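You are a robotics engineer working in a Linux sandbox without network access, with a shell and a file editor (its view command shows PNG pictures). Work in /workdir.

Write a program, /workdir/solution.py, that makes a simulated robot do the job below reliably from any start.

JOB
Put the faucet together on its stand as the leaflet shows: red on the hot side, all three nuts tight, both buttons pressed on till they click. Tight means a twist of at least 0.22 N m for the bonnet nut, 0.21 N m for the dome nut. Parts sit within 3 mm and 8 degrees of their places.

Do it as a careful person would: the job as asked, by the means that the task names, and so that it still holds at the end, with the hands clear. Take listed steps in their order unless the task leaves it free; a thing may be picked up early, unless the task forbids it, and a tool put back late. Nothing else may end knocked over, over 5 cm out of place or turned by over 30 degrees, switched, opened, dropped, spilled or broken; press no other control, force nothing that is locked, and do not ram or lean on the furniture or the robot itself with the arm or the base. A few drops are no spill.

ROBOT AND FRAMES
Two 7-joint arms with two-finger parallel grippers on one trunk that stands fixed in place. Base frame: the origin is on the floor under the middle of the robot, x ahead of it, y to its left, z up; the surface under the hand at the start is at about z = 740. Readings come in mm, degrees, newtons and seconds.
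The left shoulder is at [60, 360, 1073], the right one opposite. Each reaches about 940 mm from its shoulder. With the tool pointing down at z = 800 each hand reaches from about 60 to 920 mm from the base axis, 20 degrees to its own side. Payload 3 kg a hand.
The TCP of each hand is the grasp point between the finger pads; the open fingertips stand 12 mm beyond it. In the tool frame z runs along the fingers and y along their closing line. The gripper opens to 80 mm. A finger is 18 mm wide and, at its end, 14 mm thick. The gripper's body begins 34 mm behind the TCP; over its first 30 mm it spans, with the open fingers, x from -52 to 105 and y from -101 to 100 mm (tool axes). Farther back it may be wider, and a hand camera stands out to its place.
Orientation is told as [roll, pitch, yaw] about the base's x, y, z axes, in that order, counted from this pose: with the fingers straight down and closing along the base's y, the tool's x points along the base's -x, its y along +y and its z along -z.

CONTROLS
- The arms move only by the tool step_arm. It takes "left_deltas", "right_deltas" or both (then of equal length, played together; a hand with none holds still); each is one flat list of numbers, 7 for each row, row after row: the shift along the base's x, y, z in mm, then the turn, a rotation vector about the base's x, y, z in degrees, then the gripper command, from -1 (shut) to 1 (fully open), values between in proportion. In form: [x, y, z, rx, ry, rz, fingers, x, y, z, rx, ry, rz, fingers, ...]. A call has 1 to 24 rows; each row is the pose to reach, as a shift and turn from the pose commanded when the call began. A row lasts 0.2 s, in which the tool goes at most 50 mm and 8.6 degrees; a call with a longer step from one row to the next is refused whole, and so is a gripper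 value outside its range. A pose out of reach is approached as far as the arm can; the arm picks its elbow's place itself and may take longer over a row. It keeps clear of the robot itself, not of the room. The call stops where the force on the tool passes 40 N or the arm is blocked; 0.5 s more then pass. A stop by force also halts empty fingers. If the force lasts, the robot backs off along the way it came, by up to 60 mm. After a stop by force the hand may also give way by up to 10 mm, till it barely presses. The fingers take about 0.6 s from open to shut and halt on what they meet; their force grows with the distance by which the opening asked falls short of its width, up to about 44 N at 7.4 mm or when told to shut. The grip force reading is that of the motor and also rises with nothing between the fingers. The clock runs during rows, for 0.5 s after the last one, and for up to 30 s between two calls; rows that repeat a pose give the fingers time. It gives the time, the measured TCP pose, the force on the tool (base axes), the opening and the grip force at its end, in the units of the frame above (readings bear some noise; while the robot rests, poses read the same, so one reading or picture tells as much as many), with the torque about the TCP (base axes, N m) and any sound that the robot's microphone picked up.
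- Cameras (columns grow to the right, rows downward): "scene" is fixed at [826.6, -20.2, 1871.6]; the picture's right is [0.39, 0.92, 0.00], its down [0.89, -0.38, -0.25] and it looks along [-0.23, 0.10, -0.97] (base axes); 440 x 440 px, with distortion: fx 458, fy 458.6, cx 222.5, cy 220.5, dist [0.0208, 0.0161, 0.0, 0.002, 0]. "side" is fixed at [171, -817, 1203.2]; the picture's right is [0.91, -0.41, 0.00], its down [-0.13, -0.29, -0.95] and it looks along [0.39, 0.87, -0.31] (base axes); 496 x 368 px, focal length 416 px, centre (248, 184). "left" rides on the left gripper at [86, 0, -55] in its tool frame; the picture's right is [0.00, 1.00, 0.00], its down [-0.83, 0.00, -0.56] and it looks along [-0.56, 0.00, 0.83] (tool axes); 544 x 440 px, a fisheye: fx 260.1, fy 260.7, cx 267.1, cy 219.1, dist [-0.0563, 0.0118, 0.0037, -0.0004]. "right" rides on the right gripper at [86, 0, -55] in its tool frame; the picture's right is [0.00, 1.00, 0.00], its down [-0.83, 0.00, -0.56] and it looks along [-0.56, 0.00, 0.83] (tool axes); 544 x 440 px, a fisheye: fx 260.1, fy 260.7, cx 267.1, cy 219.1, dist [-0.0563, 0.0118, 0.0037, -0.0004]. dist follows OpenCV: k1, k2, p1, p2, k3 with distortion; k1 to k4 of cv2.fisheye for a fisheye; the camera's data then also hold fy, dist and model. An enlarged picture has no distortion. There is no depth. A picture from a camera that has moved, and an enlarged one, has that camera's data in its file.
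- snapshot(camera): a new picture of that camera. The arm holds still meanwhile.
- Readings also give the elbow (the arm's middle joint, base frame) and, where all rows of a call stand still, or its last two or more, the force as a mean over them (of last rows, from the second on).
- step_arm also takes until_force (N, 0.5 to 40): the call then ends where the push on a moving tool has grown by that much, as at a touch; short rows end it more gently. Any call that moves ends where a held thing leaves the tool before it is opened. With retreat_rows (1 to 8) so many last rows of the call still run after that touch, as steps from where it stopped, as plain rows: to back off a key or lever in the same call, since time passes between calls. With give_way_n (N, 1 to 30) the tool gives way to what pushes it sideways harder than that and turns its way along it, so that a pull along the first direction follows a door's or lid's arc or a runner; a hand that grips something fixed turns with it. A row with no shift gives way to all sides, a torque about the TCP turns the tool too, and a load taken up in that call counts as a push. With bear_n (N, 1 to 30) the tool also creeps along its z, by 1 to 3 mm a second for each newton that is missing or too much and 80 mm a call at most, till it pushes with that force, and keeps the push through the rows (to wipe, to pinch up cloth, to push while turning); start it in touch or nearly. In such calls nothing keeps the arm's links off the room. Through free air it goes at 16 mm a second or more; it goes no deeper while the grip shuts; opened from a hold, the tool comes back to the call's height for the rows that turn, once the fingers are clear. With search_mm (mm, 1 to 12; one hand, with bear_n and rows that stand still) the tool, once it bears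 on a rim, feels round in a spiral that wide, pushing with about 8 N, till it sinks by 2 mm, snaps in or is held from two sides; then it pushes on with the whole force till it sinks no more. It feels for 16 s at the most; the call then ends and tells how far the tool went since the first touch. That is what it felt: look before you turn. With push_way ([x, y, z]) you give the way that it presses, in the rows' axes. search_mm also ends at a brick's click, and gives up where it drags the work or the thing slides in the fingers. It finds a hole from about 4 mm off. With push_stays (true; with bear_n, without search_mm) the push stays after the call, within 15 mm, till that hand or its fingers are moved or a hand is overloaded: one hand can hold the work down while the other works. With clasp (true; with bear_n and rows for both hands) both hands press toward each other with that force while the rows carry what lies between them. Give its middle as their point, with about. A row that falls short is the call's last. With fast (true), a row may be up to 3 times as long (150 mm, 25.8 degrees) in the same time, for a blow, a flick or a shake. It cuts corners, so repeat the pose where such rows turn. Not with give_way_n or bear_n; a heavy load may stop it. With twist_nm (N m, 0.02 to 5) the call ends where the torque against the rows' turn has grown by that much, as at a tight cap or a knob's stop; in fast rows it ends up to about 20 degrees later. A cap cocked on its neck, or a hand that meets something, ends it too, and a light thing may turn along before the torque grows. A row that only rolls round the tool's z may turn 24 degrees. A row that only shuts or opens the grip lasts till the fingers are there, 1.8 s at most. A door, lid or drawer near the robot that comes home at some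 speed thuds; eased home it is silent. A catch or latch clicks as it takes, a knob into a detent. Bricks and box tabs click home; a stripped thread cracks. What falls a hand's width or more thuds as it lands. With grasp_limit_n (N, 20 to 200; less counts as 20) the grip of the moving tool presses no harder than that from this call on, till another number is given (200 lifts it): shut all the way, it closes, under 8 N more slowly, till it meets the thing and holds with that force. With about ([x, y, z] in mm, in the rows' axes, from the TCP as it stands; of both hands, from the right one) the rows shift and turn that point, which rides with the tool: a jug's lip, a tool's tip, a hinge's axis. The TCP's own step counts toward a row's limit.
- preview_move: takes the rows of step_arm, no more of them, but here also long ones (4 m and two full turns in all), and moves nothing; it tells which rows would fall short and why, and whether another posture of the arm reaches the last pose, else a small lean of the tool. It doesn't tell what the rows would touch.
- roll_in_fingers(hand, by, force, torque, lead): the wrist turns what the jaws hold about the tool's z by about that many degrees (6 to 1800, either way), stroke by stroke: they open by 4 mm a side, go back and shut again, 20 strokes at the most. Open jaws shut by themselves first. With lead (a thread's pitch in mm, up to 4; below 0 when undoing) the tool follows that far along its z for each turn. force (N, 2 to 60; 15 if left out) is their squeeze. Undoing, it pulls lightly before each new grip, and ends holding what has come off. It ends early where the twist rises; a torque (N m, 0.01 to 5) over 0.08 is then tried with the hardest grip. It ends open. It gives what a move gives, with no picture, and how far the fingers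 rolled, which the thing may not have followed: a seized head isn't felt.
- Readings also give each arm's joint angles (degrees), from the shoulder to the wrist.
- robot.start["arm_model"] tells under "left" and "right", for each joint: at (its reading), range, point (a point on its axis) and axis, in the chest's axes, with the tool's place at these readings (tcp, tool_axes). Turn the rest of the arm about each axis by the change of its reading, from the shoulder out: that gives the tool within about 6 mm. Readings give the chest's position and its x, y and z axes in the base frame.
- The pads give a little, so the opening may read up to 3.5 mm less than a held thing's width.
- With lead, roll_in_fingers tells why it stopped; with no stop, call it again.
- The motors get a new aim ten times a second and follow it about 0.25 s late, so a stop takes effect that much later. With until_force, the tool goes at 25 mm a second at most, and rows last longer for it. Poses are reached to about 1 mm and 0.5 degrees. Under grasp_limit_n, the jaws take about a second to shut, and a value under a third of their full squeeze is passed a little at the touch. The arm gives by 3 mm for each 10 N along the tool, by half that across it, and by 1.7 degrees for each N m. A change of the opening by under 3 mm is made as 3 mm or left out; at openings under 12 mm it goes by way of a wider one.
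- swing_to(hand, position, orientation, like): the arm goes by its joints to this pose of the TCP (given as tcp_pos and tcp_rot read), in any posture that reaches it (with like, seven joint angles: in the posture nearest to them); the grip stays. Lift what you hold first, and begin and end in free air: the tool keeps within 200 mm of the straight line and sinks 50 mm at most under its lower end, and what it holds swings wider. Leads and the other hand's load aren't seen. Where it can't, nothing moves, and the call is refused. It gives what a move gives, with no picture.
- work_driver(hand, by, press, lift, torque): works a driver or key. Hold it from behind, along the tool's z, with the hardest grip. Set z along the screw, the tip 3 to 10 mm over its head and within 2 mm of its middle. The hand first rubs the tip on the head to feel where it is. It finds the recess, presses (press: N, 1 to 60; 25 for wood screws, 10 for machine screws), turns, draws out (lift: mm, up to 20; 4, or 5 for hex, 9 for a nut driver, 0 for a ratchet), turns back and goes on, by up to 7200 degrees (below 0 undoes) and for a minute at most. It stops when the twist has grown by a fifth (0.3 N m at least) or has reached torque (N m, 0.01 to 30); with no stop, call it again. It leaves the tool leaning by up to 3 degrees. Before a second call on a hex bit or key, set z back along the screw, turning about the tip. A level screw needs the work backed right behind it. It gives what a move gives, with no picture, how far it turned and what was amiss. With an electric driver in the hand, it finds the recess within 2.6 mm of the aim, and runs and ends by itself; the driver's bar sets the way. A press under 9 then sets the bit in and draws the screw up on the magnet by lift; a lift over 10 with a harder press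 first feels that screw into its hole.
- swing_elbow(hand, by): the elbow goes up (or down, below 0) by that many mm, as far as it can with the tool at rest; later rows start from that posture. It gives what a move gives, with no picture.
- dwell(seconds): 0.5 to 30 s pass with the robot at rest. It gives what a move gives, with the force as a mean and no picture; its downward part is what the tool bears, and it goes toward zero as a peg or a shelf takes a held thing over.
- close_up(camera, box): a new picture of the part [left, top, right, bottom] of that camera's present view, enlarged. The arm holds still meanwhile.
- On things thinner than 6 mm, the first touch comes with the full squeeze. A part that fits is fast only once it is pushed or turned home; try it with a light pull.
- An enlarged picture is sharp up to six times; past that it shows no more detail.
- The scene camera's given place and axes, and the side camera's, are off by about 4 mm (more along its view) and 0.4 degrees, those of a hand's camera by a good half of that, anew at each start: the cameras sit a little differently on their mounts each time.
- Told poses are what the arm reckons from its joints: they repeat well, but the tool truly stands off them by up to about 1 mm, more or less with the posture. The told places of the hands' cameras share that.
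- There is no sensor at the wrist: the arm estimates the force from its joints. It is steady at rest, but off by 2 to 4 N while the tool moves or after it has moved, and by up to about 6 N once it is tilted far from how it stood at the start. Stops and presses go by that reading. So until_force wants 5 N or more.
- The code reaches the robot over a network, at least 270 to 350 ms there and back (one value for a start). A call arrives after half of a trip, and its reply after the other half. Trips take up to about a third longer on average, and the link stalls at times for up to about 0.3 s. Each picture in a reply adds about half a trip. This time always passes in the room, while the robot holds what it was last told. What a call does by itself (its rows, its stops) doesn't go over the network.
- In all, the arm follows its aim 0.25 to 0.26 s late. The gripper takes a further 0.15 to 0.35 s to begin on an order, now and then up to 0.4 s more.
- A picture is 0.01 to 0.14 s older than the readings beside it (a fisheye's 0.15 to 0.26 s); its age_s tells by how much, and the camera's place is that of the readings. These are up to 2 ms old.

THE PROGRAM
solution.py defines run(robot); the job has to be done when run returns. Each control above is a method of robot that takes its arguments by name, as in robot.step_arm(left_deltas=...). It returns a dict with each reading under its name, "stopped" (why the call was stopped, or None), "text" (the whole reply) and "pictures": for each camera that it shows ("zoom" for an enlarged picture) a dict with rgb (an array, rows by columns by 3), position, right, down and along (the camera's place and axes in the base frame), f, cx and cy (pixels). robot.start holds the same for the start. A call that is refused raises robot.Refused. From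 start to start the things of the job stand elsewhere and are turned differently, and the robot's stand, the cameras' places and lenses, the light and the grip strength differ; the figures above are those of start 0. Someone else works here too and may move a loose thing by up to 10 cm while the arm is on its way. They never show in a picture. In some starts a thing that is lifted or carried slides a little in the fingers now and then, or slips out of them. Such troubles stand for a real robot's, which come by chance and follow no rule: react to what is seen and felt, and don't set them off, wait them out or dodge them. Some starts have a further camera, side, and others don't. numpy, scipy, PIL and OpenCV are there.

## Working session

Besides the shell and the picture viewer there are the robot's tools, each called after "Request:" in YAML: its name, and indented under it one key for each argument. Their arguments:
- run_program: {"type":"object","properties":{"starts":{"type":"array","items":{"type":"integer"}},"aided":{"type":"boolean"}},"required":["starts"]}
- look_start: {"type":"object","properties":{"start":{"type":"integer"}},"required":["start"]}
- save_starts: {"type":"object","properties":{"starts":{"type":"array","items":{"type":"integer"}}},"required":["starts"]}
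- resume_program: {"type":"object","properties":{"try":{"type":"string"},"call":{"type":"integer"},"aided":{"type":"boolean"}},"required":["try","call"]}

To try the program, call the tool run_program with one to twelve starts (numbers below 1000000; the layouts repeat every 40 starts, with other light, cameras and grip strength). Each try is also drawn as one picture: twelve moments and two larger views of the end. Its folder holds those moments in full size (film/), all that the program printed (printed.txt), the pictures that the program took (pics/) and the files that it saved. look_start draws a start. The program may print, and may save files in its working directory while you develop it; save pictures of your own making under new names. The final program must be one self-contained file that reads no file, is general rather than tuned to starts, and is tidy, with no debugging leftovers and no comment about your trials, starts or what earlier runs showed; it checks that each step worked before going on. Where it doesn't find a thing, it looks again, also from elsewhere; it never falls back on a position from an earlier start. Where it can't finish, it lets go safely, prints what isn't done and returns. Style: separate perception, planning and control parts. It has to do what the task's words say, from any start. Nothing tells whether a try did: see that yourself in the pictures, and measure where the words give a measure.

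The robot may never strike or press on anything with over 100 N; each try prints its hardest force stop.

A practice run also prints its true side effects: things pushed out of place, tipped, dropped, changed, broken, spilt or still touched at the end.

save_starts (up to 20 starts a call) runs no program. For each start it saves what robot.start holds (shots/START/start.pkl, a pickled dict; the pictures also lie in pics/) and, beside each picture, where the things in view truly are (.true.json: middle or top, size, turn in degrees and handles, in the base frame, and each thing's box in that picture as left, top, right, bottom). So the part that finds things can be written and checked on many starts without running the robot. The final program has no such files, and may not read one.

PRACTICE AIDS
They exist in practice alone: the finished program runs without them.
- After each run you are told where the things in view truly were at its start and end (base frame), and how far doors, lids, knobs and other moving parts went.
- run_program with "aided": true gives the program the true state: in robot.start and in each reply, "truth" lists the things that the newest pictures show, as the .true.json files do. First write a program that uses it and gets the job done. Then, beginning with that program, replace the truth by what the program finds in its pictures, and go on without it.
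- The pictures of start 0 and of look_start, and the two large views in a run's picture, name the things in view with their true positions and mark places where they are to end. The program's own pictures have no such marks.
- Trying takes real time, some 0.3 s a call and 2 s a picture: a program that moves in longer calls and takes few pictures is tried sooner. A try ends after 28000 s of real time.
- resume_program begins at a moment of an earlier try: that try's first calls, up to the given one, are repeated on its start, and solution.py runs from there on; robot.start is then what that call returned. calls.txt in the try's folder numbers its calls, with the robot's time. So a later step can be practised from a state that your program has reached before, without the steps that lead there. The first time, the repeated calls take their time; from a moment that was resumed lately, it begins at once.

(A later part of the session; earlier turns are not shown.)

```bash
cd /workdir/dev; cat p6_job.py
```

```text
# ============================================================================= job

MOST_TRIES = 12
HOVER = 87.0                # the height over the deck at which a held part is checked
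THREAD_PITCH = 1.5
TIGHT, TWIST_NOISE = 0.22, 0.07
SEARCH = [0 * X] + [turn(Z * angle) @ X * radius for radius in (1.2, 2.4) for angle in (0, 180, 90, 270)]


def twist_reached(twists, idle):
    """The twist that a nut has had at least, from noisy readings and what is read with nothing in the fingers.

    Once the nut stands, the fingers ratchet over its flats: it is the peaks that count.
    """
    return max((np.mean(sorted(twists[-last:])[-peaks:]) - spare * TWIST_NOISE - min(idle, np.median(twists))
                for last, peaks, spare in ((3, 2, 2.2), (12, 3, 1.3), (40, 8, 0.7)) if peaks < len(twists)), default=0.0)


class Job:
    def __init__(self, robot):
        self.link = Link(robot)
        self.arms = [Arm(self.link, side) for side in ('left', 'right')]
        self.scene, self.surveys, self.clicks_before = Scene(), 0, 0
        self.planner = Planner(self.scene, {arm.side: arm.reach for arm in self.arms})

    def arm(self, side):
        return self.arms[side == 'right']

    def other(self, arm):
        return self.arms[arm is self.arms[0]]

    # ---- looking

    def sweep(self, arm):
        """Views from above of the arm's half of the table."""
        self.other(arm).park()
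        views = []
        ahead, aside = ((0, 0), (-50, 70), (20, -70))[self.surveys % 3]
        for x, y, lean in ((500, 430, 12), (740, 430, 0), (720, 140, 0), (500, 140, 12)):
            arm.travel(tool_pose((x + ahead, (y + aside) * arm.outward, 1060), lean=lean))
            views.append(arm.look(carry(arm.pose, (38, 0, 125)), 102))
        arm.camera.table_colour = np.median([view.rgb[::4, ::4] for view in views], axis=(0, 1, 2))
        return views

    def circle(self, arm, place, height, span):
        """Views of a place from up to six sides."""
        self.other(arm).park()
        views = []
        for x, y, z, yaw in ((-50, 0, 60, 0), (40, 0, 0, 0), (0, -20, 0, 90), (0, 50, 60, 90),
                             (-40, 0, 0, 175), (20, 20, 60, 175)):
            pose = tool_pose(place + (x, y * arm.outward, height + z), -yaw * arm.outward)
            if arm.reach.cost(pose) < np.inf:
                arm.travel(pose)
                views.append(arm.look(place, span))
        return views

    def calibrate(self, arm, guess):
        """Learn where the stand is for this hand, and how its camera sits."""
        views = self.circle(arm, guess.position, 130, 125)
        slid = [slide_onto_edges(about_middle(guess, turn(Z * yaw)), views, grid(X, Y, 8, 1)) for yaw in range(-4, 5, 2)]
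        stand = fit(max(slid, key=lambda thing: thing.score), views, [5, 5, 0, 0, 0, 3], reach=6, camera=arm.camera)
        log('calibrated', arm.side, stand, len(views))
        if stand.score < 0.45:
            raise Trouble('the stand was not seen clearly')
        self.scene.stand[arm.side] = stand.pose

    def survey(self):
        views = [view for arm in self.arms for view in self.sweep(arm)]
        self.surveys += 1
        if len(self.scene.stand) < 2:
            guesses = Mosaic(views).candidates(STAND, 1)
            if not guesses:
                raise Trouble('the stand was not found')
            for arm in self.arms[::-1]:
                self.calibrate(arm, guesses[0])
        self.scene.take_stock('right', Mosaic(views))
        if self.scene.upset and self.scene.missing():
            arm = self.arms[self.surveys % 2]
            views += self.circle(arm, self.scene.stand[arm.side][:3, 3], 190, 200)
            found = recognise_strays(self.scene.missing(), Mosaic(views), self.scene.things(arm.side))
            log('strays', *found, *map(error, found), show=(views[-1], found))
            self.scene.loose += found
        self.scene.expect_rod()
        log('survey; missing', [shape.name for shape in self.scene.missing()], len(self.scene.furniture))

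    def locate(self, arm, thing, views):
        """Refit a lying part to close views."""
        others = self.scene.around(arm.side, thing)
        found = relocate(thing, views, others, self.scene.upset)
        (found.score > 0.45 and confirms(views[-1], found, others) > 0.3 and found.shape is thing.shape and not found.shape.tumbled_from) or log('  located', found, confirms(views[-1], found, others), error(found), show=(views[-1], [found], others))
        if found.score < 0.3 or confirms(views[-1], found, others) < (0.3 if found.shape.leans else 0.12):
            self.scene.loose.remove(thing)
            raise Trouble(f'the {thing.shape.name} is not where it was')
        thing.shape, thing.pose = found.shape, found.pose

    def measure_load(self, arm):
        """Refit the part in the fingers."""
        held = arm.held
        if not arm.holds():
            raise Trouble(f'the {held.shape.name} has slipped out')
        if held.shape is SPOUT and abs(arm.load.pose[2, 2]) < 0.8:      # only chrome shows: it would mislead
            return
        view = arm.look(carry(arm.pose, Z * 15), 45) if held.shape is SPOUT else arm.look(held.middle, held.shape.span)
        others = self.scene.around(arm.side, held)
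        found = refit_held(held, arm.pose, view, others)
        if held.shape.part is ROD:
            view = arm.look(found.position, 25)
            found = find_tip(found, arm.pose, view, others)
        log('  in hand', found, 'shift', (inverse(arm.pose) @ found.pose - arm.load.pose)[:3, 3], 'turn', np.linalg.norm(rotvec_of((inverse(held.pose) @ found.pose)[:3, :3])), error(found), show=(view, [found], others))
        arm.load = Thing(held.shape, inverse(arm.pose) @ found.pose, found.score)

    # ---- taking and setting down

    def close_on(self, arm, thing, grasp):
        """Grip a thing, which the fingers centre and align between them."""
        arm.grip(thing, grasp.width)
        load = inverse(arm.pose) @ thing.pose
        if thing.shape.part.round:
            load = frame(rotation=turn_between(load[:3, 2], load[:3, 2] * (X + Z))) @ load
        load[1, 3] -= load[1, 3] if thing.shape.part.round else carry(load, grasp.pose[:3, 3])[1]
        arm.load = Thing(thing.shape, load)
        log('  gripped', arm.opening, arm.reading('gripper_force'))
        self.measure_load(arm)

    def pick(self, errand):
        """Take a part from where it lies; gives the arm that holds it."""
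        arm, thing, grasp = self.arm(errand.side), errand.thing, errand.grasp
        planned, tool = replace(thing), thing.pose @ grasp.pose
        log('pick', thing, arm.side, 'yaw %.0f lean %.0f cost' % (heading(-tool[:3, 0]), 180 - tilt_of(tool)), errand.cost)

        def sight(views):
            views = [*views, arm.look(thing.middle, thing.shape.span)]
            self.locate(arm, thing, views)
            now = shifted(tool, thing.position - planned.position) if thing.shape.round else thing.pose @ grasp.pose
            if thing.shape is not planned.shape or not alike(now, tool, 5, 10) or arm.reach.cost(now) == np.inf:
                raise Trouble(f'the {thing.shape.name} has moved')
            return views, now

        self.other(arm).park()
        arm.set_opening(grasp.opening)
        arm.travel(at_height(tool, travel_height(tool)))
        self.scene.review(arm.side, arm.look(thing.middle, 130))
        if thing not in self.scene.loose:
            raise Trouble(f'the {thing.shape.name} is not where it was')
        views, aim = sight([])
        drop = max(thing.skin[:, 2].max() - lowest_point(aim, grasp.opening), 0) + 6
        arm.move(shifted(aim, Z * (drop + 15)), shifted(aim, Z * drop))
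        views, aim = sight(views)
        arm.move(shifted(aim, Z * drop))
        self.planner.failures.append(aim)       # till the grip has worked
        arm.feel(-Z * drop, 12, 4)
        if arm.pose[2, 3] > aim[2, 3] + 2.5:
            raise Trouble(f'the fingers met something beside the {thing.shape.name}')
        if not thing.shape.leans:
            sight(views)
        self.scene.loose.remove(thing)
        self.close_on(arm, thing, grasp)
        self.planner.failures.pop()
        way_out = self.planner.way_out(arm.side, thing)
        if way_out.any():
            arm.move(shifted(arm.aim, Z * 2), shifted(arm.aim, Z * 2 + way_out), step=8)
        arm.move(shifted(arm.aim, Z * 30), step=15)
        if thing.shape is ROD:      # its tip shows only once it is out of the holder
            arm.rise()
            self.measure_load(arm)
        return arm

    def set_down(self, arm):
        """Put the held part on a free spot of the table."""
        self.other(arm).park()
        self.measure_load(arm)
        width = arm.opening + 2
        cost, pose = self.planner.resting_place(arm.side, arm.held, Grasp(inverse(arm.load.pose), width))
        if cost == np.inf:
            raise Trouble(f'there is no room for the {arm.load.shape.name}')
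        log('set down at', pose[:3, 3])
        arm.travel(shifted(pose, Z * 60) @ inverse(arm.load.pose))
        self.measure_load(arm)
        tool = pose @ inverse(arm.load.pose)
        arm.move(shifted(tool, Z * 8), step=20)
        arm.drive(shifted(tool, -Z * 3), 6)
        part = Thing(arm.load.shape, pose)
        self.scene.loose += [part] if part.shape is ROD else at_rest(part)
        arm.open(width + 10)
        arm.move(shifted(arm.aim, Z * 60), step=20)

    def reach_for(self, taker, giver, grasp):
        """Bring a hand up to the part that the other one offers and grip it; gives the part as that hand sees it."""
        view = taker.look(carry(giver.held.pose, (-20, 0, 30)), 75)
        part = find_offered(giver.held, giver.hand, view)
        log('  offered', part, (inverse(giver.held.pose) @ part.pose)[:3, 3], error(part), show=(view, [part], [giver.hand]))
        taker.move(part.pose @ grasp.pose @ frame(-Z * 35))
        views = [view, taker.look(carry(part.pose, (-20, 0, 30)), 70)]
        part = fit(part, views, [2, 2, 2, 2, 2, 2], [giver.hand], 4)
        log('  offered', part, (inverse(giver.held.pose) @ part.pose)[:3, 3], error(part), show=(views[-1], [part], [giver.hand]))
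        if part.score < 0.3 or not giver.holds():
            raise Trouble(f'the {part.shape.name} was not seen in the other hand')
        tool = part.pose @ grasp.pose
        taker.move(tool @ frame(-Z * 30), tool, step=10)
        taker.grip(part, grasp.width)
        taker.load = Thing(part.shape, inverse(taker.pose) @ part.pose)
        return part

    def hand_over(self, giver):
        """Pass the spout, held by its tube, to the other hand, which takes it by the hub; gives that arm."""
        taker, grasp = self.other(giver), plain_grasps(SPOUT)[0]
        cost, pose = self.planner.meeting(giver.side, Grasp(inverse(giver.load.pose), giver.opening))
        if cost == np.inf:
            raise Trouble('the hands can not meet')
        giver.travel(pose @ inverse(giver.load.pose))
        self.measure_load(giver)
        standoff = pose @ grasp.pose @ frame(-Z * 90)
        taker.set_opening(grasp.opening + 8)
        taker.travel(standoff)
        try:
            spout = self.reach_for(taker, giver, grasp)
        except Trouble:
            taker.open(80)
            taker.move(standoff, step=20)
            raise
        giver.open(giver.opening + 14)
        giver.move(giver.aim @ frame(-Z * 70), step=20)
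        self.close_on(taker, spout, grasp)
        giver.park()
        return taker

    def make_room(self):
        """Shift the parts that the growing faucet would keep the hands from."""
        things = self.planner.shut_in()
        log('shut in', *things)
        for _ in range(8):
            errand = self.planner.shifting([thing for thing in things if thing in self.scene.loose])
            if errand is None:
                return
            self.set_down(self.pick(errand))

    def fetch(self, step):
        """Take a step's part so that it can be put in its place; gives the arm that holds it."""
        for _ in range(8):
            if not self.scene.lying(step.shape):
                self.survey()
            errand = self.planner.fetching(step)
            if errand:
                arm = self.pick(errand)
                return self.hand_over(arm) if step.shape is SPOUT else arm
            errand = self.planner.shifting(self.scene.lying(step.shape))
            if errand is None:
                break
            self.set_down(self.pick(errand))
        for thing in self.scene.lying(step.shape):      # it may have been mistaken: look anew
            self.scene.loose.remove(thing)
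        raise Trouble(f'no hand can take the {step.shape.name}')

    # ---- putting on

    def height(self, arm):
        """Of the held part's foot over the deck."""
        return arm.held.position[2] - self.scene.stand[arm.side][2, 3]

    def tool_for(self, arm, goal, height):
        """The tool's pose that holds the part over its goal, with its foot at a height over the deck."""
        return at_height(goal, self.scene.stand[arm.side][2, 3] + height) @ inverse(arm.load.pose)

    def align(self, arm, goal, height):
        tool = self.tool_for(arm, goal, height)
        for _ in range(5):
            arm.move(shifted(tool, Z * 4), step=12)
            arm.move(tool, step=4)
            if apart(arm.held.pose, goal) < 0.35:
                break
        log('  aligned', _, (arm.pose - tool)[:3, 3], rotvec_of((inverse(goal) @ arm.held.pose)[:3, :3]))

    def sink(self, arm, goal, height, force):
        """Push the held part down to a height, as far as a force takes it; tells the height that it got to."""
        return height + arm.drive(self.tool_for(arm, goal, height), force)

    def hover(self, arm, step):
        """Carry the held part over its place and check it there; gives its goal."""
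        cost, goal = self.planner.goal(arm.side, step, Grasp(inverse(arm.load.pose), arm.opening))
        if cost == np.inf:
            raise Trouble(f'the {step.shape.name} is held so that it can not be put on')
        tool = self.tool_for(arm, goal, HOVER)
        if apart(arm.aim, tool) < 10:
            arm.move(at_height(arm.aim, tool[2, 3]), tool, step=15)
        else:
            arm.travel(tool)
        self.measure_load(arm)
        if step.shape in (GASKET, PLATE) and abs(inverse(arm.load.pose)[1, 3]) > 8:
            raise Trouble(f'the {step.shape.name} is held off its middle')
        return goal

    def insert(self, arm, step):
        """Lower the held part into its place, feeling round for the way in; tells the height that it got to."""
        for offset in SEARCH:
            goal = shifted(self.hover(arm, step), offset)
            self.align(arm, goal, step.entry + 1.5)
            depth = max(step.caught - 3, step.release)
            height = self.sink(arm, goal, depth, LIGHT_PUSH)
            if step.caught < height < step.entry - 4:
                height = self.sink(arm, goal, depth, 2 * LIGHT_PUSH)
            log('  sank to', height, offset)
            if height < step.caught:
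                return self.sink(arm, goal, step.release, step.force)
        raise Trouble(f'{step.title} does not go in')

    def put_on(self, arm, step):
        """Bring the held part to its place and let go of it there; tells how high its foot may still be."""
        place = self.scene.stand[arm.side] @ step.part.pose
        try:
            height = self.insert(arm, step)
        except Trouble:
            if arm.holds() or apart(arm.held.pose, place) > 4:
                raise
            height = HOVER      # it has slipped out right over its place, and may have fallen into it
        log('  released at', height, 'clicks', self.link.clicks)
        self.scene.built.append(step.part)
        arm.open(arm.opening + 9)
        arm.rise()
        return height

    def approach(self, plan, opening, purpose):
        """Bring the hand of a plan (cost, side, pose) over its pose; gives that arm and the pose."""
        if plan[0] == np.inf:
            raise Trouble(f'there is no room to {purpose}')
        arm, tool = self.arm(plan[1]), plan[2]
        self.other(arm).park()
        arm.set_opening(opening)
        arm.travel(shifted(tool, Z * 75))
        return arm, tool

    def ease_down(self, step):
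        """Work the gasket down from the valves' tops, keeping it level, or it jams; tells the height that it got to.

        Flat fingertips push it till the post stops the hand; a leaning grip takes it on from there.
        """
        width, start, end = GRIPS[GASKET][1], VALVE_TOP - 4.5, 10.5
        tools = [tool_pose((2.5, 0, start + step.top + FINGERTIP), yaw) for yaw in (0, 180)]
        arm, tool = self.approach(self.planner.at_the_post(tools, 40), 40, f'push {step.title} down')
        arm.move(shifted(tool, Z * 10), step=15)
        short = arm.drive(tool, FIRM_PUSH - 4)
        for radius in (2, 3.5, 5):
            if short > 2:       # it is caught on a valve's rim
                short = arm.wiggle(tool, radius)
        start += short
        log('  pushed to', start, arm.side, check(self, step))
        arm.rise()
        tools = [tool_pose((3.5, 5 * way, end + 10.5), 90 * way, 37) for way in (1, -1)]
        arm, tool = self.approach(self.planner.at_the_post(tools, width + 10), width + 10, f'grip {step.title}')
        arm.move(shifted(tool, Z * (start - end + 5)), step=12)
        arm.move(shifted(tool, Z * (start - end)), step=4)
        arm.grip(step.part, width)
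        end += arm.drive(tool, FIRM_PUSH)
        log('  eased to', end, arm.side, check(self, step))
        arm.open(width + 10)
        arm.rise()
        return end

    def press(self, step, height, force, nudge=0.0):
        """Press with the fingertips on a part whose foot is below a height; tells how far it is from home."""
        arm, tool = self.approach(self.planner.pressing(step, nudge), step.straddle, f'press {step.title}')
        arm.move(shifted(tool, Z * (height - step.place[2] + 8)), step=15)
        proud = arm.drive(shifted(tool, -Z * 4), force) - 4
        arm.rise()
        log('  pressed', step.title, arm.side, proud, 'clicks', self.link.clicks, check(self, step))
        self.check_entered(arm, step, proud)
        return proud

    def check_entered(self, arm, step, proud):
        """Make sure that a part which was felt so far above its place is there and has found its way in."""
        spot = self.scene.stand[arm.side] @ frame((*step.place[:2], step.top))
        absent = proud < -HOME or step.shape is SEAT and not shows_seat(arm.look(spot[:3, 3], 20), spot)
        if absent or proud > step.leeway:
            self.scene.built.pop()
            if step.shape.round and not absent:
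                self.take_back(step, proud)
            raise Trouble(f'{step.title} is not in its place')

    def take_back(self, step, proud):
        """Grip a part that is stuck so far above its place, so that it can be set down and fetched anew."""
        grasp = plain_grasps(step.shape)[0]
        foot = max(step.top + proud - min(step.top - step.place[2], step.shape.height), step.release)
        arm, tool = self.approach(self.planner.holding(step, foot), grasp.opening, f'take back {step.title}')
        arm.feel((tool - arm.aim)[:3, 3], 12, 4)
        arm.grip(step.part, grasp.width)
        arm.load = Thing(step.shape, inverse(grasp.pose))

    def screw(self, step, proud):
        """Turn a nut down from so far above its place, a quarter turn at a time; tells the twist that it took."""
        width, thread = GRIPS[step.shape][1], proud * 360 / THREAD_PITCH
        arm, home = self.approach(self.planner.holding(step, step.place[2]), width + 9, f'turn {step.title}')
        twists, reached = [], 0.0

        def at(turned, angle):
            left = max(thread - turned - angle, 0) * THREAD_PITCH / 360
            return shifted(home, Z * left) @ frame(rotation=turn(Z * (angle - 45)))

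        def stroke(turned, stride):
            for angle in np.arange(stride, 91, stride):
                arm.follow([at(turned, angle - back) for back in np.arange(stride - 7.5, -1, -7.5)])
                yield arm.twist()

        arm.move(shifted(at(0, 45), Z * 50))
        if arm.feel(-Z * 50, 12, 4):
            raise Trouble(f'the fingers met something beside {step.title}')
        arm.follow([at(0, angle) for angle in (22.5, 0)], fast=True)
        idle = np.mean(list(stroke(0, 7.5)))
        for turned in range(0, int(thread) + 630, 90):
            arm.follow([at(turned, angle) for angle in (67.5, 45, 22.5, 0)], fast=True)
            arm.settle()
            arm.grip(step.part, width)
            for twist in stroke(turned, 7.5 if turned > thread - 330 else 90):
                twists.append(twist)
                reached = max(reached, twist_reached(twists[:-2], idle))    # two more steps for good measure
                if reached > TIGHT:
                    break
            arm.open(width + 9)
            if reached > TIGHT:
                break
        log('  tight', turned, 'of', thread, np.array(twists[-12:]), 'idle', idle, np.median(twists), reached)
        arm.move(at(turned, 45))
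        arm.rise()
        return reached

    # ---- the whole job

    def carry_out(self, step):
        """Do a step, or what is left of it, and check it."""
        height = step.entry
        if len(self.scene.built) == STEPS.index(step):
            if step.shape in (CARTRIDGES['red'], SPOUT):
                self.make_room()
            self.clicks_before = self.link.clicks
            height = self.put_on(self.fetch(step), step)
            if step.shape is GASKET:
                height = self.ease_down(step)
        unclicked = step.clicks and self.link.clicks == self.clicks_before
        proud = self.press(step, height, FIRM_PUSH if step.shape is GASKET or unclicked else LIGHT_PUSH)
        if step.screwed:
            twist = self.screw(step, proud)
            if twist < TIGHT / 2:
                raise Trouble(f'{step.title} does not get tight')
            if twist < TIGHT:
                print(f'Not sure that {step.title} is tight: the fingers slip at {twist:.2f} N m or a little more.')
            proud = self.press(step, height, LIGHT_PUSH)
        for nudge in (-7, 0, 7, 0):
            if proud > HOME / 2 and step.shape is not SEAT:
                proud = self.press(step, height, FIRM_PUSH, nudge)
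        if proud > HOME:
            raise Trouble(f'{step.title} is not home')
        if step.clicks and self.link.clicks == self.clicks_before:
            raise Trouble(f'{step.title} has not clicked')

    def free_hands(self):
        """Set down what the hands hold and take them up into free air."""
        for arm in self.arms:
            if arm.load is not None and not arm.holds():
                arm.load = None
            if arm.load is None and arm.opening < 75:
                arm.open(arm.opening + 5)
            arm.rise()
        for arm in self.arms:
            if arm.load is not None:
                self.set_down(arm)

    def attempt(self, action, *arguments):
        """Try an action till it works, freeing the hands and looking for lost parts after each trouble."""
        for tries in range(MOST_TRIES):
            try:
                if tries:
                    self.free_hands()
                    if self.scene.stand and self.scene.missing():
                        self.survey()
                return action(*arguments)
            except Trouble as trouble:
                print(f'Trouble: {trouble}.')
                log('TROUBLE', check(self, None))
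        raise Trouble(f'{MOST_TRIES} tries were not enough')

    def assemble(self):
        """Tells which steps are left undone."""
        done = 0
        try:
            self.attempt(self.survey)
            for step in STEPS:
                self.attempt(self.carry_out, step)
                done += 1
                save(self, 'step%d' % done)
        except Trouble as trouble:
            print(f'Giving up: {trouble}.')
        return STEPS[done:]

    def withdraw(self):
        self.free_hands()
        for arm in self.arms:
            arm.park()


def run(robot):
    job = Job(robot)
    undone = job.assemble()
    try:
        job.attempt(job.withdraw)
    except Trouble:
        print('The hands are not clear.')
    print('Not done: ' + ', '.join(step.title for step in undone) if undone else 'The faucet is put together.')
```

```bash
cd /workdir/dev; sed -n 308,340p p3_perception.py; cat off.py; cat harness.py
```

```text
    def kernel(self, shape, pose, colour):
        entries = [(weight, np.rint(carry(pose, points)[:, :2] / self.spacing).astype(int))
                   for name, weight, points in shape.paint if name == colour]
        half = np.max([np.abs(cells).max(0) for _, cells in entries], axis=0)
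        kernel = np.zeros(2 * half + 1, np.float32)
        for weight, cells in entries:
            np.add.at(kernel, tuple((cells + half).T), weight / len(cells))
        return kernel


def facing(views, thing, count=3):
    """Those of the views that show a thing best."""
    shown = [view for view in views if view.shows(thing.middle)]
    return sorted(shown, key=lambda view: np.linalg.norm(view.eye - thing.middle))[:count]


def about_middle(thing, rotation):
    middle = thing.middle
    return Thing(thing.shape, frame(middle) @ frame(rotation=rotation) @ frame(-middle) @ thing.pose)


def rested(thing):
    """A thing raised or lowered till it touches the table."""
    return Thing(thing.shape, shifted(thing.pose, Z * (TABLE_Z - thing.skin[:, 2].min())))


def laid(shape, place, yaw=0.0):
    """A shape lying on the table with its middle over a place."""
    return Thing(shape, frame((*place[:2], TABLE_Z), turn(Z * yaw)) @ centred(shape, shape.rests[0]))


def at_rest(thing):
from viz import *
import lib,pickle,glob,data
np.set_printoptions(precision=2,suppress=True,linewidth=200)
def nm(sh): return sh.name + ('' if sh.tumbled_from is None else '/up' if sh.round else '/side')
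SHAPES = {nm(s): s for s in [STAND, HOLDER, RACK, LEAFLET, *LOOSE_PARTS, *ON_ITS_SIDE.values(), *UPSIDE_DOWN.values()]}
class U(pickle.Unpickler):
    def persistent_load(s,k): return None if k=='link' else getattr(lib,k[6:]) if k.startswith('class ') else SHAPES[k]
def ck(run,name):
    n,d,more=U(open(glob.glob('/workdir/runs/%s*/ck_%s_*.pkl'%(run,name))[0],'rb')).load()
    job=Job.__new__(Job); job.__dict__.update(d); job.planner=Planner(job.scene,{a.side:a.reach for a in job.arms}); return job,more
lib.log=lambda *a,**k: print(*a)
def mkscene(s):
    st,fu,lo=pickle.load(open('/workdir/dev/scenes.pkl','rb'))[s]; S=Scene(); S.stand={'left':st,'right':st}; S.furniture=[Thing(SHAPES[n],p) for n,p in fu]; S.loose=[Thing(SHAPES[n],p) for n,p in lo]
    return S,Planner(S,{a.side:a.reach for a in ck('031','cartridges')[0].arms})
def plot(S,mark=(),size=640,more=()):
    im=np.full((size,size,3),255,np.uint8); k=size/1000
    pts=[(t.skin,(255,0,0) if t in mark else (0,0,255) if t in more else None) for t in [*S.things('right'),*more]]
    for sk,c in pts:
        for p in sk[np.argsort(sk[:,2])]:
            g=int(np.clip(200-(p[2]-740)*1.6,0,200)); cv2.circle(im,(int((500-p[1])*k),int((1200-p[0])*k)),1,c or (g,g,g),-1)
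    return im

# ---- dev harness
import pickle, io, base64, zlib, time
from PIL import Image
np.set_printoptions(precision=2, suppress=True, linewidth=200)
def nm(sh): return sh.name + ('' if sh.tumbled_from is None else '/up' if sh.round else '/side')
SHAPES = {nm(s): s for s in [STAND, HOLDER, RACK, LEAFLET, *LOOSE_PARTS, *ON_ITS_SIDE.values(), *UPSIDE_DOWN.values()]}
class Counted:
    def __init__(s, robot, n=0): s.r, s.n, s.start, s.Refused, s.last = robot, n, robot.start, robot.Refused, robot.start
    def __getattr__(s, k):
        def f(**a):
            r = getattr(s.r, k)(**a); s.n += 1; s.last = r
            try: note(s.n, k, a, r)
            except Exception as e: print('note failed', repr(e))
            return r
        return f
def note(n, k, a, r):
    with open('replies.txt', 'a') as fh:
        h = 'left' if 'left_deltas' in a or 'left' in (a.get('camera'), a.get('hand')) else 'right'; d = a.get(h + '_deltas', [])
        opts = {x: round(float(y), 1) if isinstance(y, float) else y for x, y in a.items() if 'deltas' not in x and x != 'camera'}
        if k == 'close_up': fh.write('%d close_up %s\n   truth %s\n' % (n, h[0], [(t['name'], t['centre'], t['tilt']) for t in r.get('truth', []) if np.linalg.norm(np.subtract(t['centre'], r['pictures']['zoom']['position'])) < 200]))
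        else: fh.write('%d %s %s rows%d %s %s -> %s %s F%s o%s j%s %s\n' % (n, k, h[0], len(d) // 7, np.round(d[-7:], 1).tolist(), opts, r.get(h + '_tcp_pos'), r.get(h + '_tcp_rot'), r.get(h + '_force'), r.get(h + '_opening'), np.round(r.get(h + '_joint angles', [])).astype(int).tolist(), extra(r)))
    if 'heard' in r.get('text', ''): print('   [%d]' % n, extra(r)[:80])
def extra(r):
    return ' | '.join(l[:260] for l in r['text'].split('\n') if not l.startswith(('clock', 'left_', 'right_', 'chest', 'left joints', 'right joints')))
ROBOT = None; SHOWN = [0]
def fmt(a):
    if isinstance(a, Thing): return '%s@%s y%.1f t%.1f s%.2f' % (nm(a.shape), a.position.round(1), heading(a.pose[:, 0]), tilt_of(a.pose), a.score)
    if isinstance(a, (float, np.floating)): return '%.2f' % a
    return str(a)
def log(*a, show=None):
    print('[%d]' % ROBOT.n, *map(fmt, a))
    if show:
        view, things = show[:2]; im = view.rgb.astype(np.uint8).copy()
        for t in things:
            for u in Trace(view, t, show[2] if len(show) > 2 else ()).pixels: cv2.circle(im, tuple((u * 16).astype(int).tolist()), 12, (255, 0, 255), -1, cv2.LINE_AA, 4)
        Image.fromarray(im).save('v%03d.jpg' % ROBOT.n, quality=88)
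class P(pickle.Pickler):
    def persistent_id(s, o):
        if isinstance(o, Shape): return nm(o)
        if isinstance(o, Link): return 'link'
        if isinstance(o, type) and o.__module__ == Link.__module__: return 'class ' + o.__name__
class U(pickle.Unpickler):
    def persistent_load(s, k): return s.link if k == 'link' else globals()[k[6:]] if k.startswith('class ') else SHAPES[k]
def save(job, name, **more):
    with open('ck_%s_%d.pkl' % (name, ROBOT.n), 'wb') as f: P(f).dump((ROBOT.n, {k: v for k, v in job.__dict__.items() if k != 'views'}, more))
    print('[%d] checkpoint %s' % (ROBOT.n, name))
def begin(robot):
    global ROBOT
    ROBOT = Counted(robot)
    if not CHECKPOINT: return Job(ROBOT), {}
    u = U(io.BytesIO(base64.b64decode(CHECKPOINT))); u.link = Link(ROBOT); n, d, more = u.load()
    ROBOT.n = n; job = Job.__new__(Job); job.__dict__.update(d)
    job.planner = Planner(job.scene, {a.side: a.reach for a in job.arms})
    for a in job.arms: a.__dict__.setdefault('commanded', a.aim); a.__dict__.setdefault('width', 0)
    job.__dict__.setdefault('surveys', 1); job.scene.__dict__.setdefault('upset', False)
    return job, more
def state(arm, tag=''):
    r = ROBOT.last
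    print('[%d]' % ROBOT.n, tag, 'F', arm.reading('force'), 'T', arm.reading('wrist_torque'), 'o', arm.opening, extra(r).replace("the force on the tool changed by as much as was asked; the commanded pose now lies on the row's line, as far along as the tool got", 'F'))
def side(job, name=None, half=70, up=35):
    p = SIDE; c = job.scene.stand['right'][:3, 3] + Z * up; q = carry(inverse(pose_of_picture(p)), c); u = np.array([p['cx'], p['cy']]) + p['f'] * q[:2] / q[2]; h = p['f'] * half / q[2]
    r = ROBOT.close_up(camera='side', box=[int(x) for x in (*(u - h), *(u + h))]); Image.fromarray(r['pictures']['zoom']['rgb']).save('s%03d.jpg' % ROBOT.n, quality=88)
    print('[%d] side' % ROBOT.n, [(t['name'], t['centre'], t['yaw'], t['tilt'], t['foot_top_z']) for t in r.get('truth', []) if (name is None or name in t['name']) and np.hypot(t['centre'][0] - c[0], t['centre'][1] - c[1]) < 70])
SIDE = dict(position=np.array([171, -817, 1203.2]), right=np.array([0.91, -0.41, 0.00]), down=np.array([-0.13, -0.29, -0.95]), along=np.array([0.39, 0.87, -0.31]), f=416, cx=248, cy=184)
def rel(job, arm, t=''):
    r = inverse(job.scene.stand[arm.side]) @ (arm.held.pose if arm.load else arm.pose)
    state(arm, '%s h %s y%.1f' % (t, r[:3, 3], heading(r[:, 0])))
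def go(job, arm, d, r=(0, 0, 0), **kw):
    arm.link.call('step_arm', **{arm.side + '_deltas': [float(v) for k in (.33, .66, 1, 1, 1) for v in (*(k * np.array(d)), *(k * np.array(r)), arm.fingers)]}, **kw); rel(job, arm, str(d))
    arm.aim = arm.commanded = frame(arm.commanded[:3, 3] + d, turn(np.array(r, float)) @ arm.commanded[:3, :3])
    if ROBOT.last['stopped']: arm.aim = arm.commanded = arm.pose

def fetch(job, step):
    arm = job.fetch(step); goal = job.hover(arm, step); job.align(arm, goal, step.entry + 1.5); return arm, goal
def leave(job, arm, step):
    arm.open(GRIPS[step.shape][1] + 7); side(job, step.shape.name.split()[-1]); arm.move(shifted(arm.aim, Z * 70)); job.scene.built.append(step.part)
def near(arm, name, r=12):
    return [(t['centre'][2], t['yaw']) for t in ROBOT.last.get('truth', []) if name in t['name'] and np.hypot(*(t['centre'] - arm.pose[:3, 3])[:2]) < r]
TRUE = {'gasket': 'deck gasket', 'spout': 'faucet spout', 'handle': 'faucet handle', 'red button': 'red index button', 'blue button': 'blue index button'}
def error(th):
    c = [t for t in ROBOT.last.get('truth', []) if t['name'] == TRUE.get(th.shape.name, th.shape.name)]
    if not c: return ''
    lo, hi = th.shape.skin.min(0), th.shape.skin.max(0); m = carry(th.pose, (lo + hi) / 2); t = min(c, key=lambda t: np.linalg.norm(m - t['centre'])); d = m - t['centre']
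    return '%s %s tilt %s' % ('ERR' if np.linalg.norm(d) > 3 and th.shape is not SPOUT else 'err', d.round(1), t['tilt'])
def check(job, step):
    if not job.scene.stand: return ''
    if step is None: return extra(ROBOT.last)[:300]
    return error(Thing(step.shape, job.scene.stand['right'] @ step.part.pose))
def resume(job):
    done = len(job.scene.built)
    try:
        for step in STEPS[done:]:
            job.attempt(job.carry_out, step); done += 1; save(job, 'step%d' % done)
    except Trouble as trouble: print('Giving up', trouble)
    job.attempt(job.withdraw); print('done', done)
```

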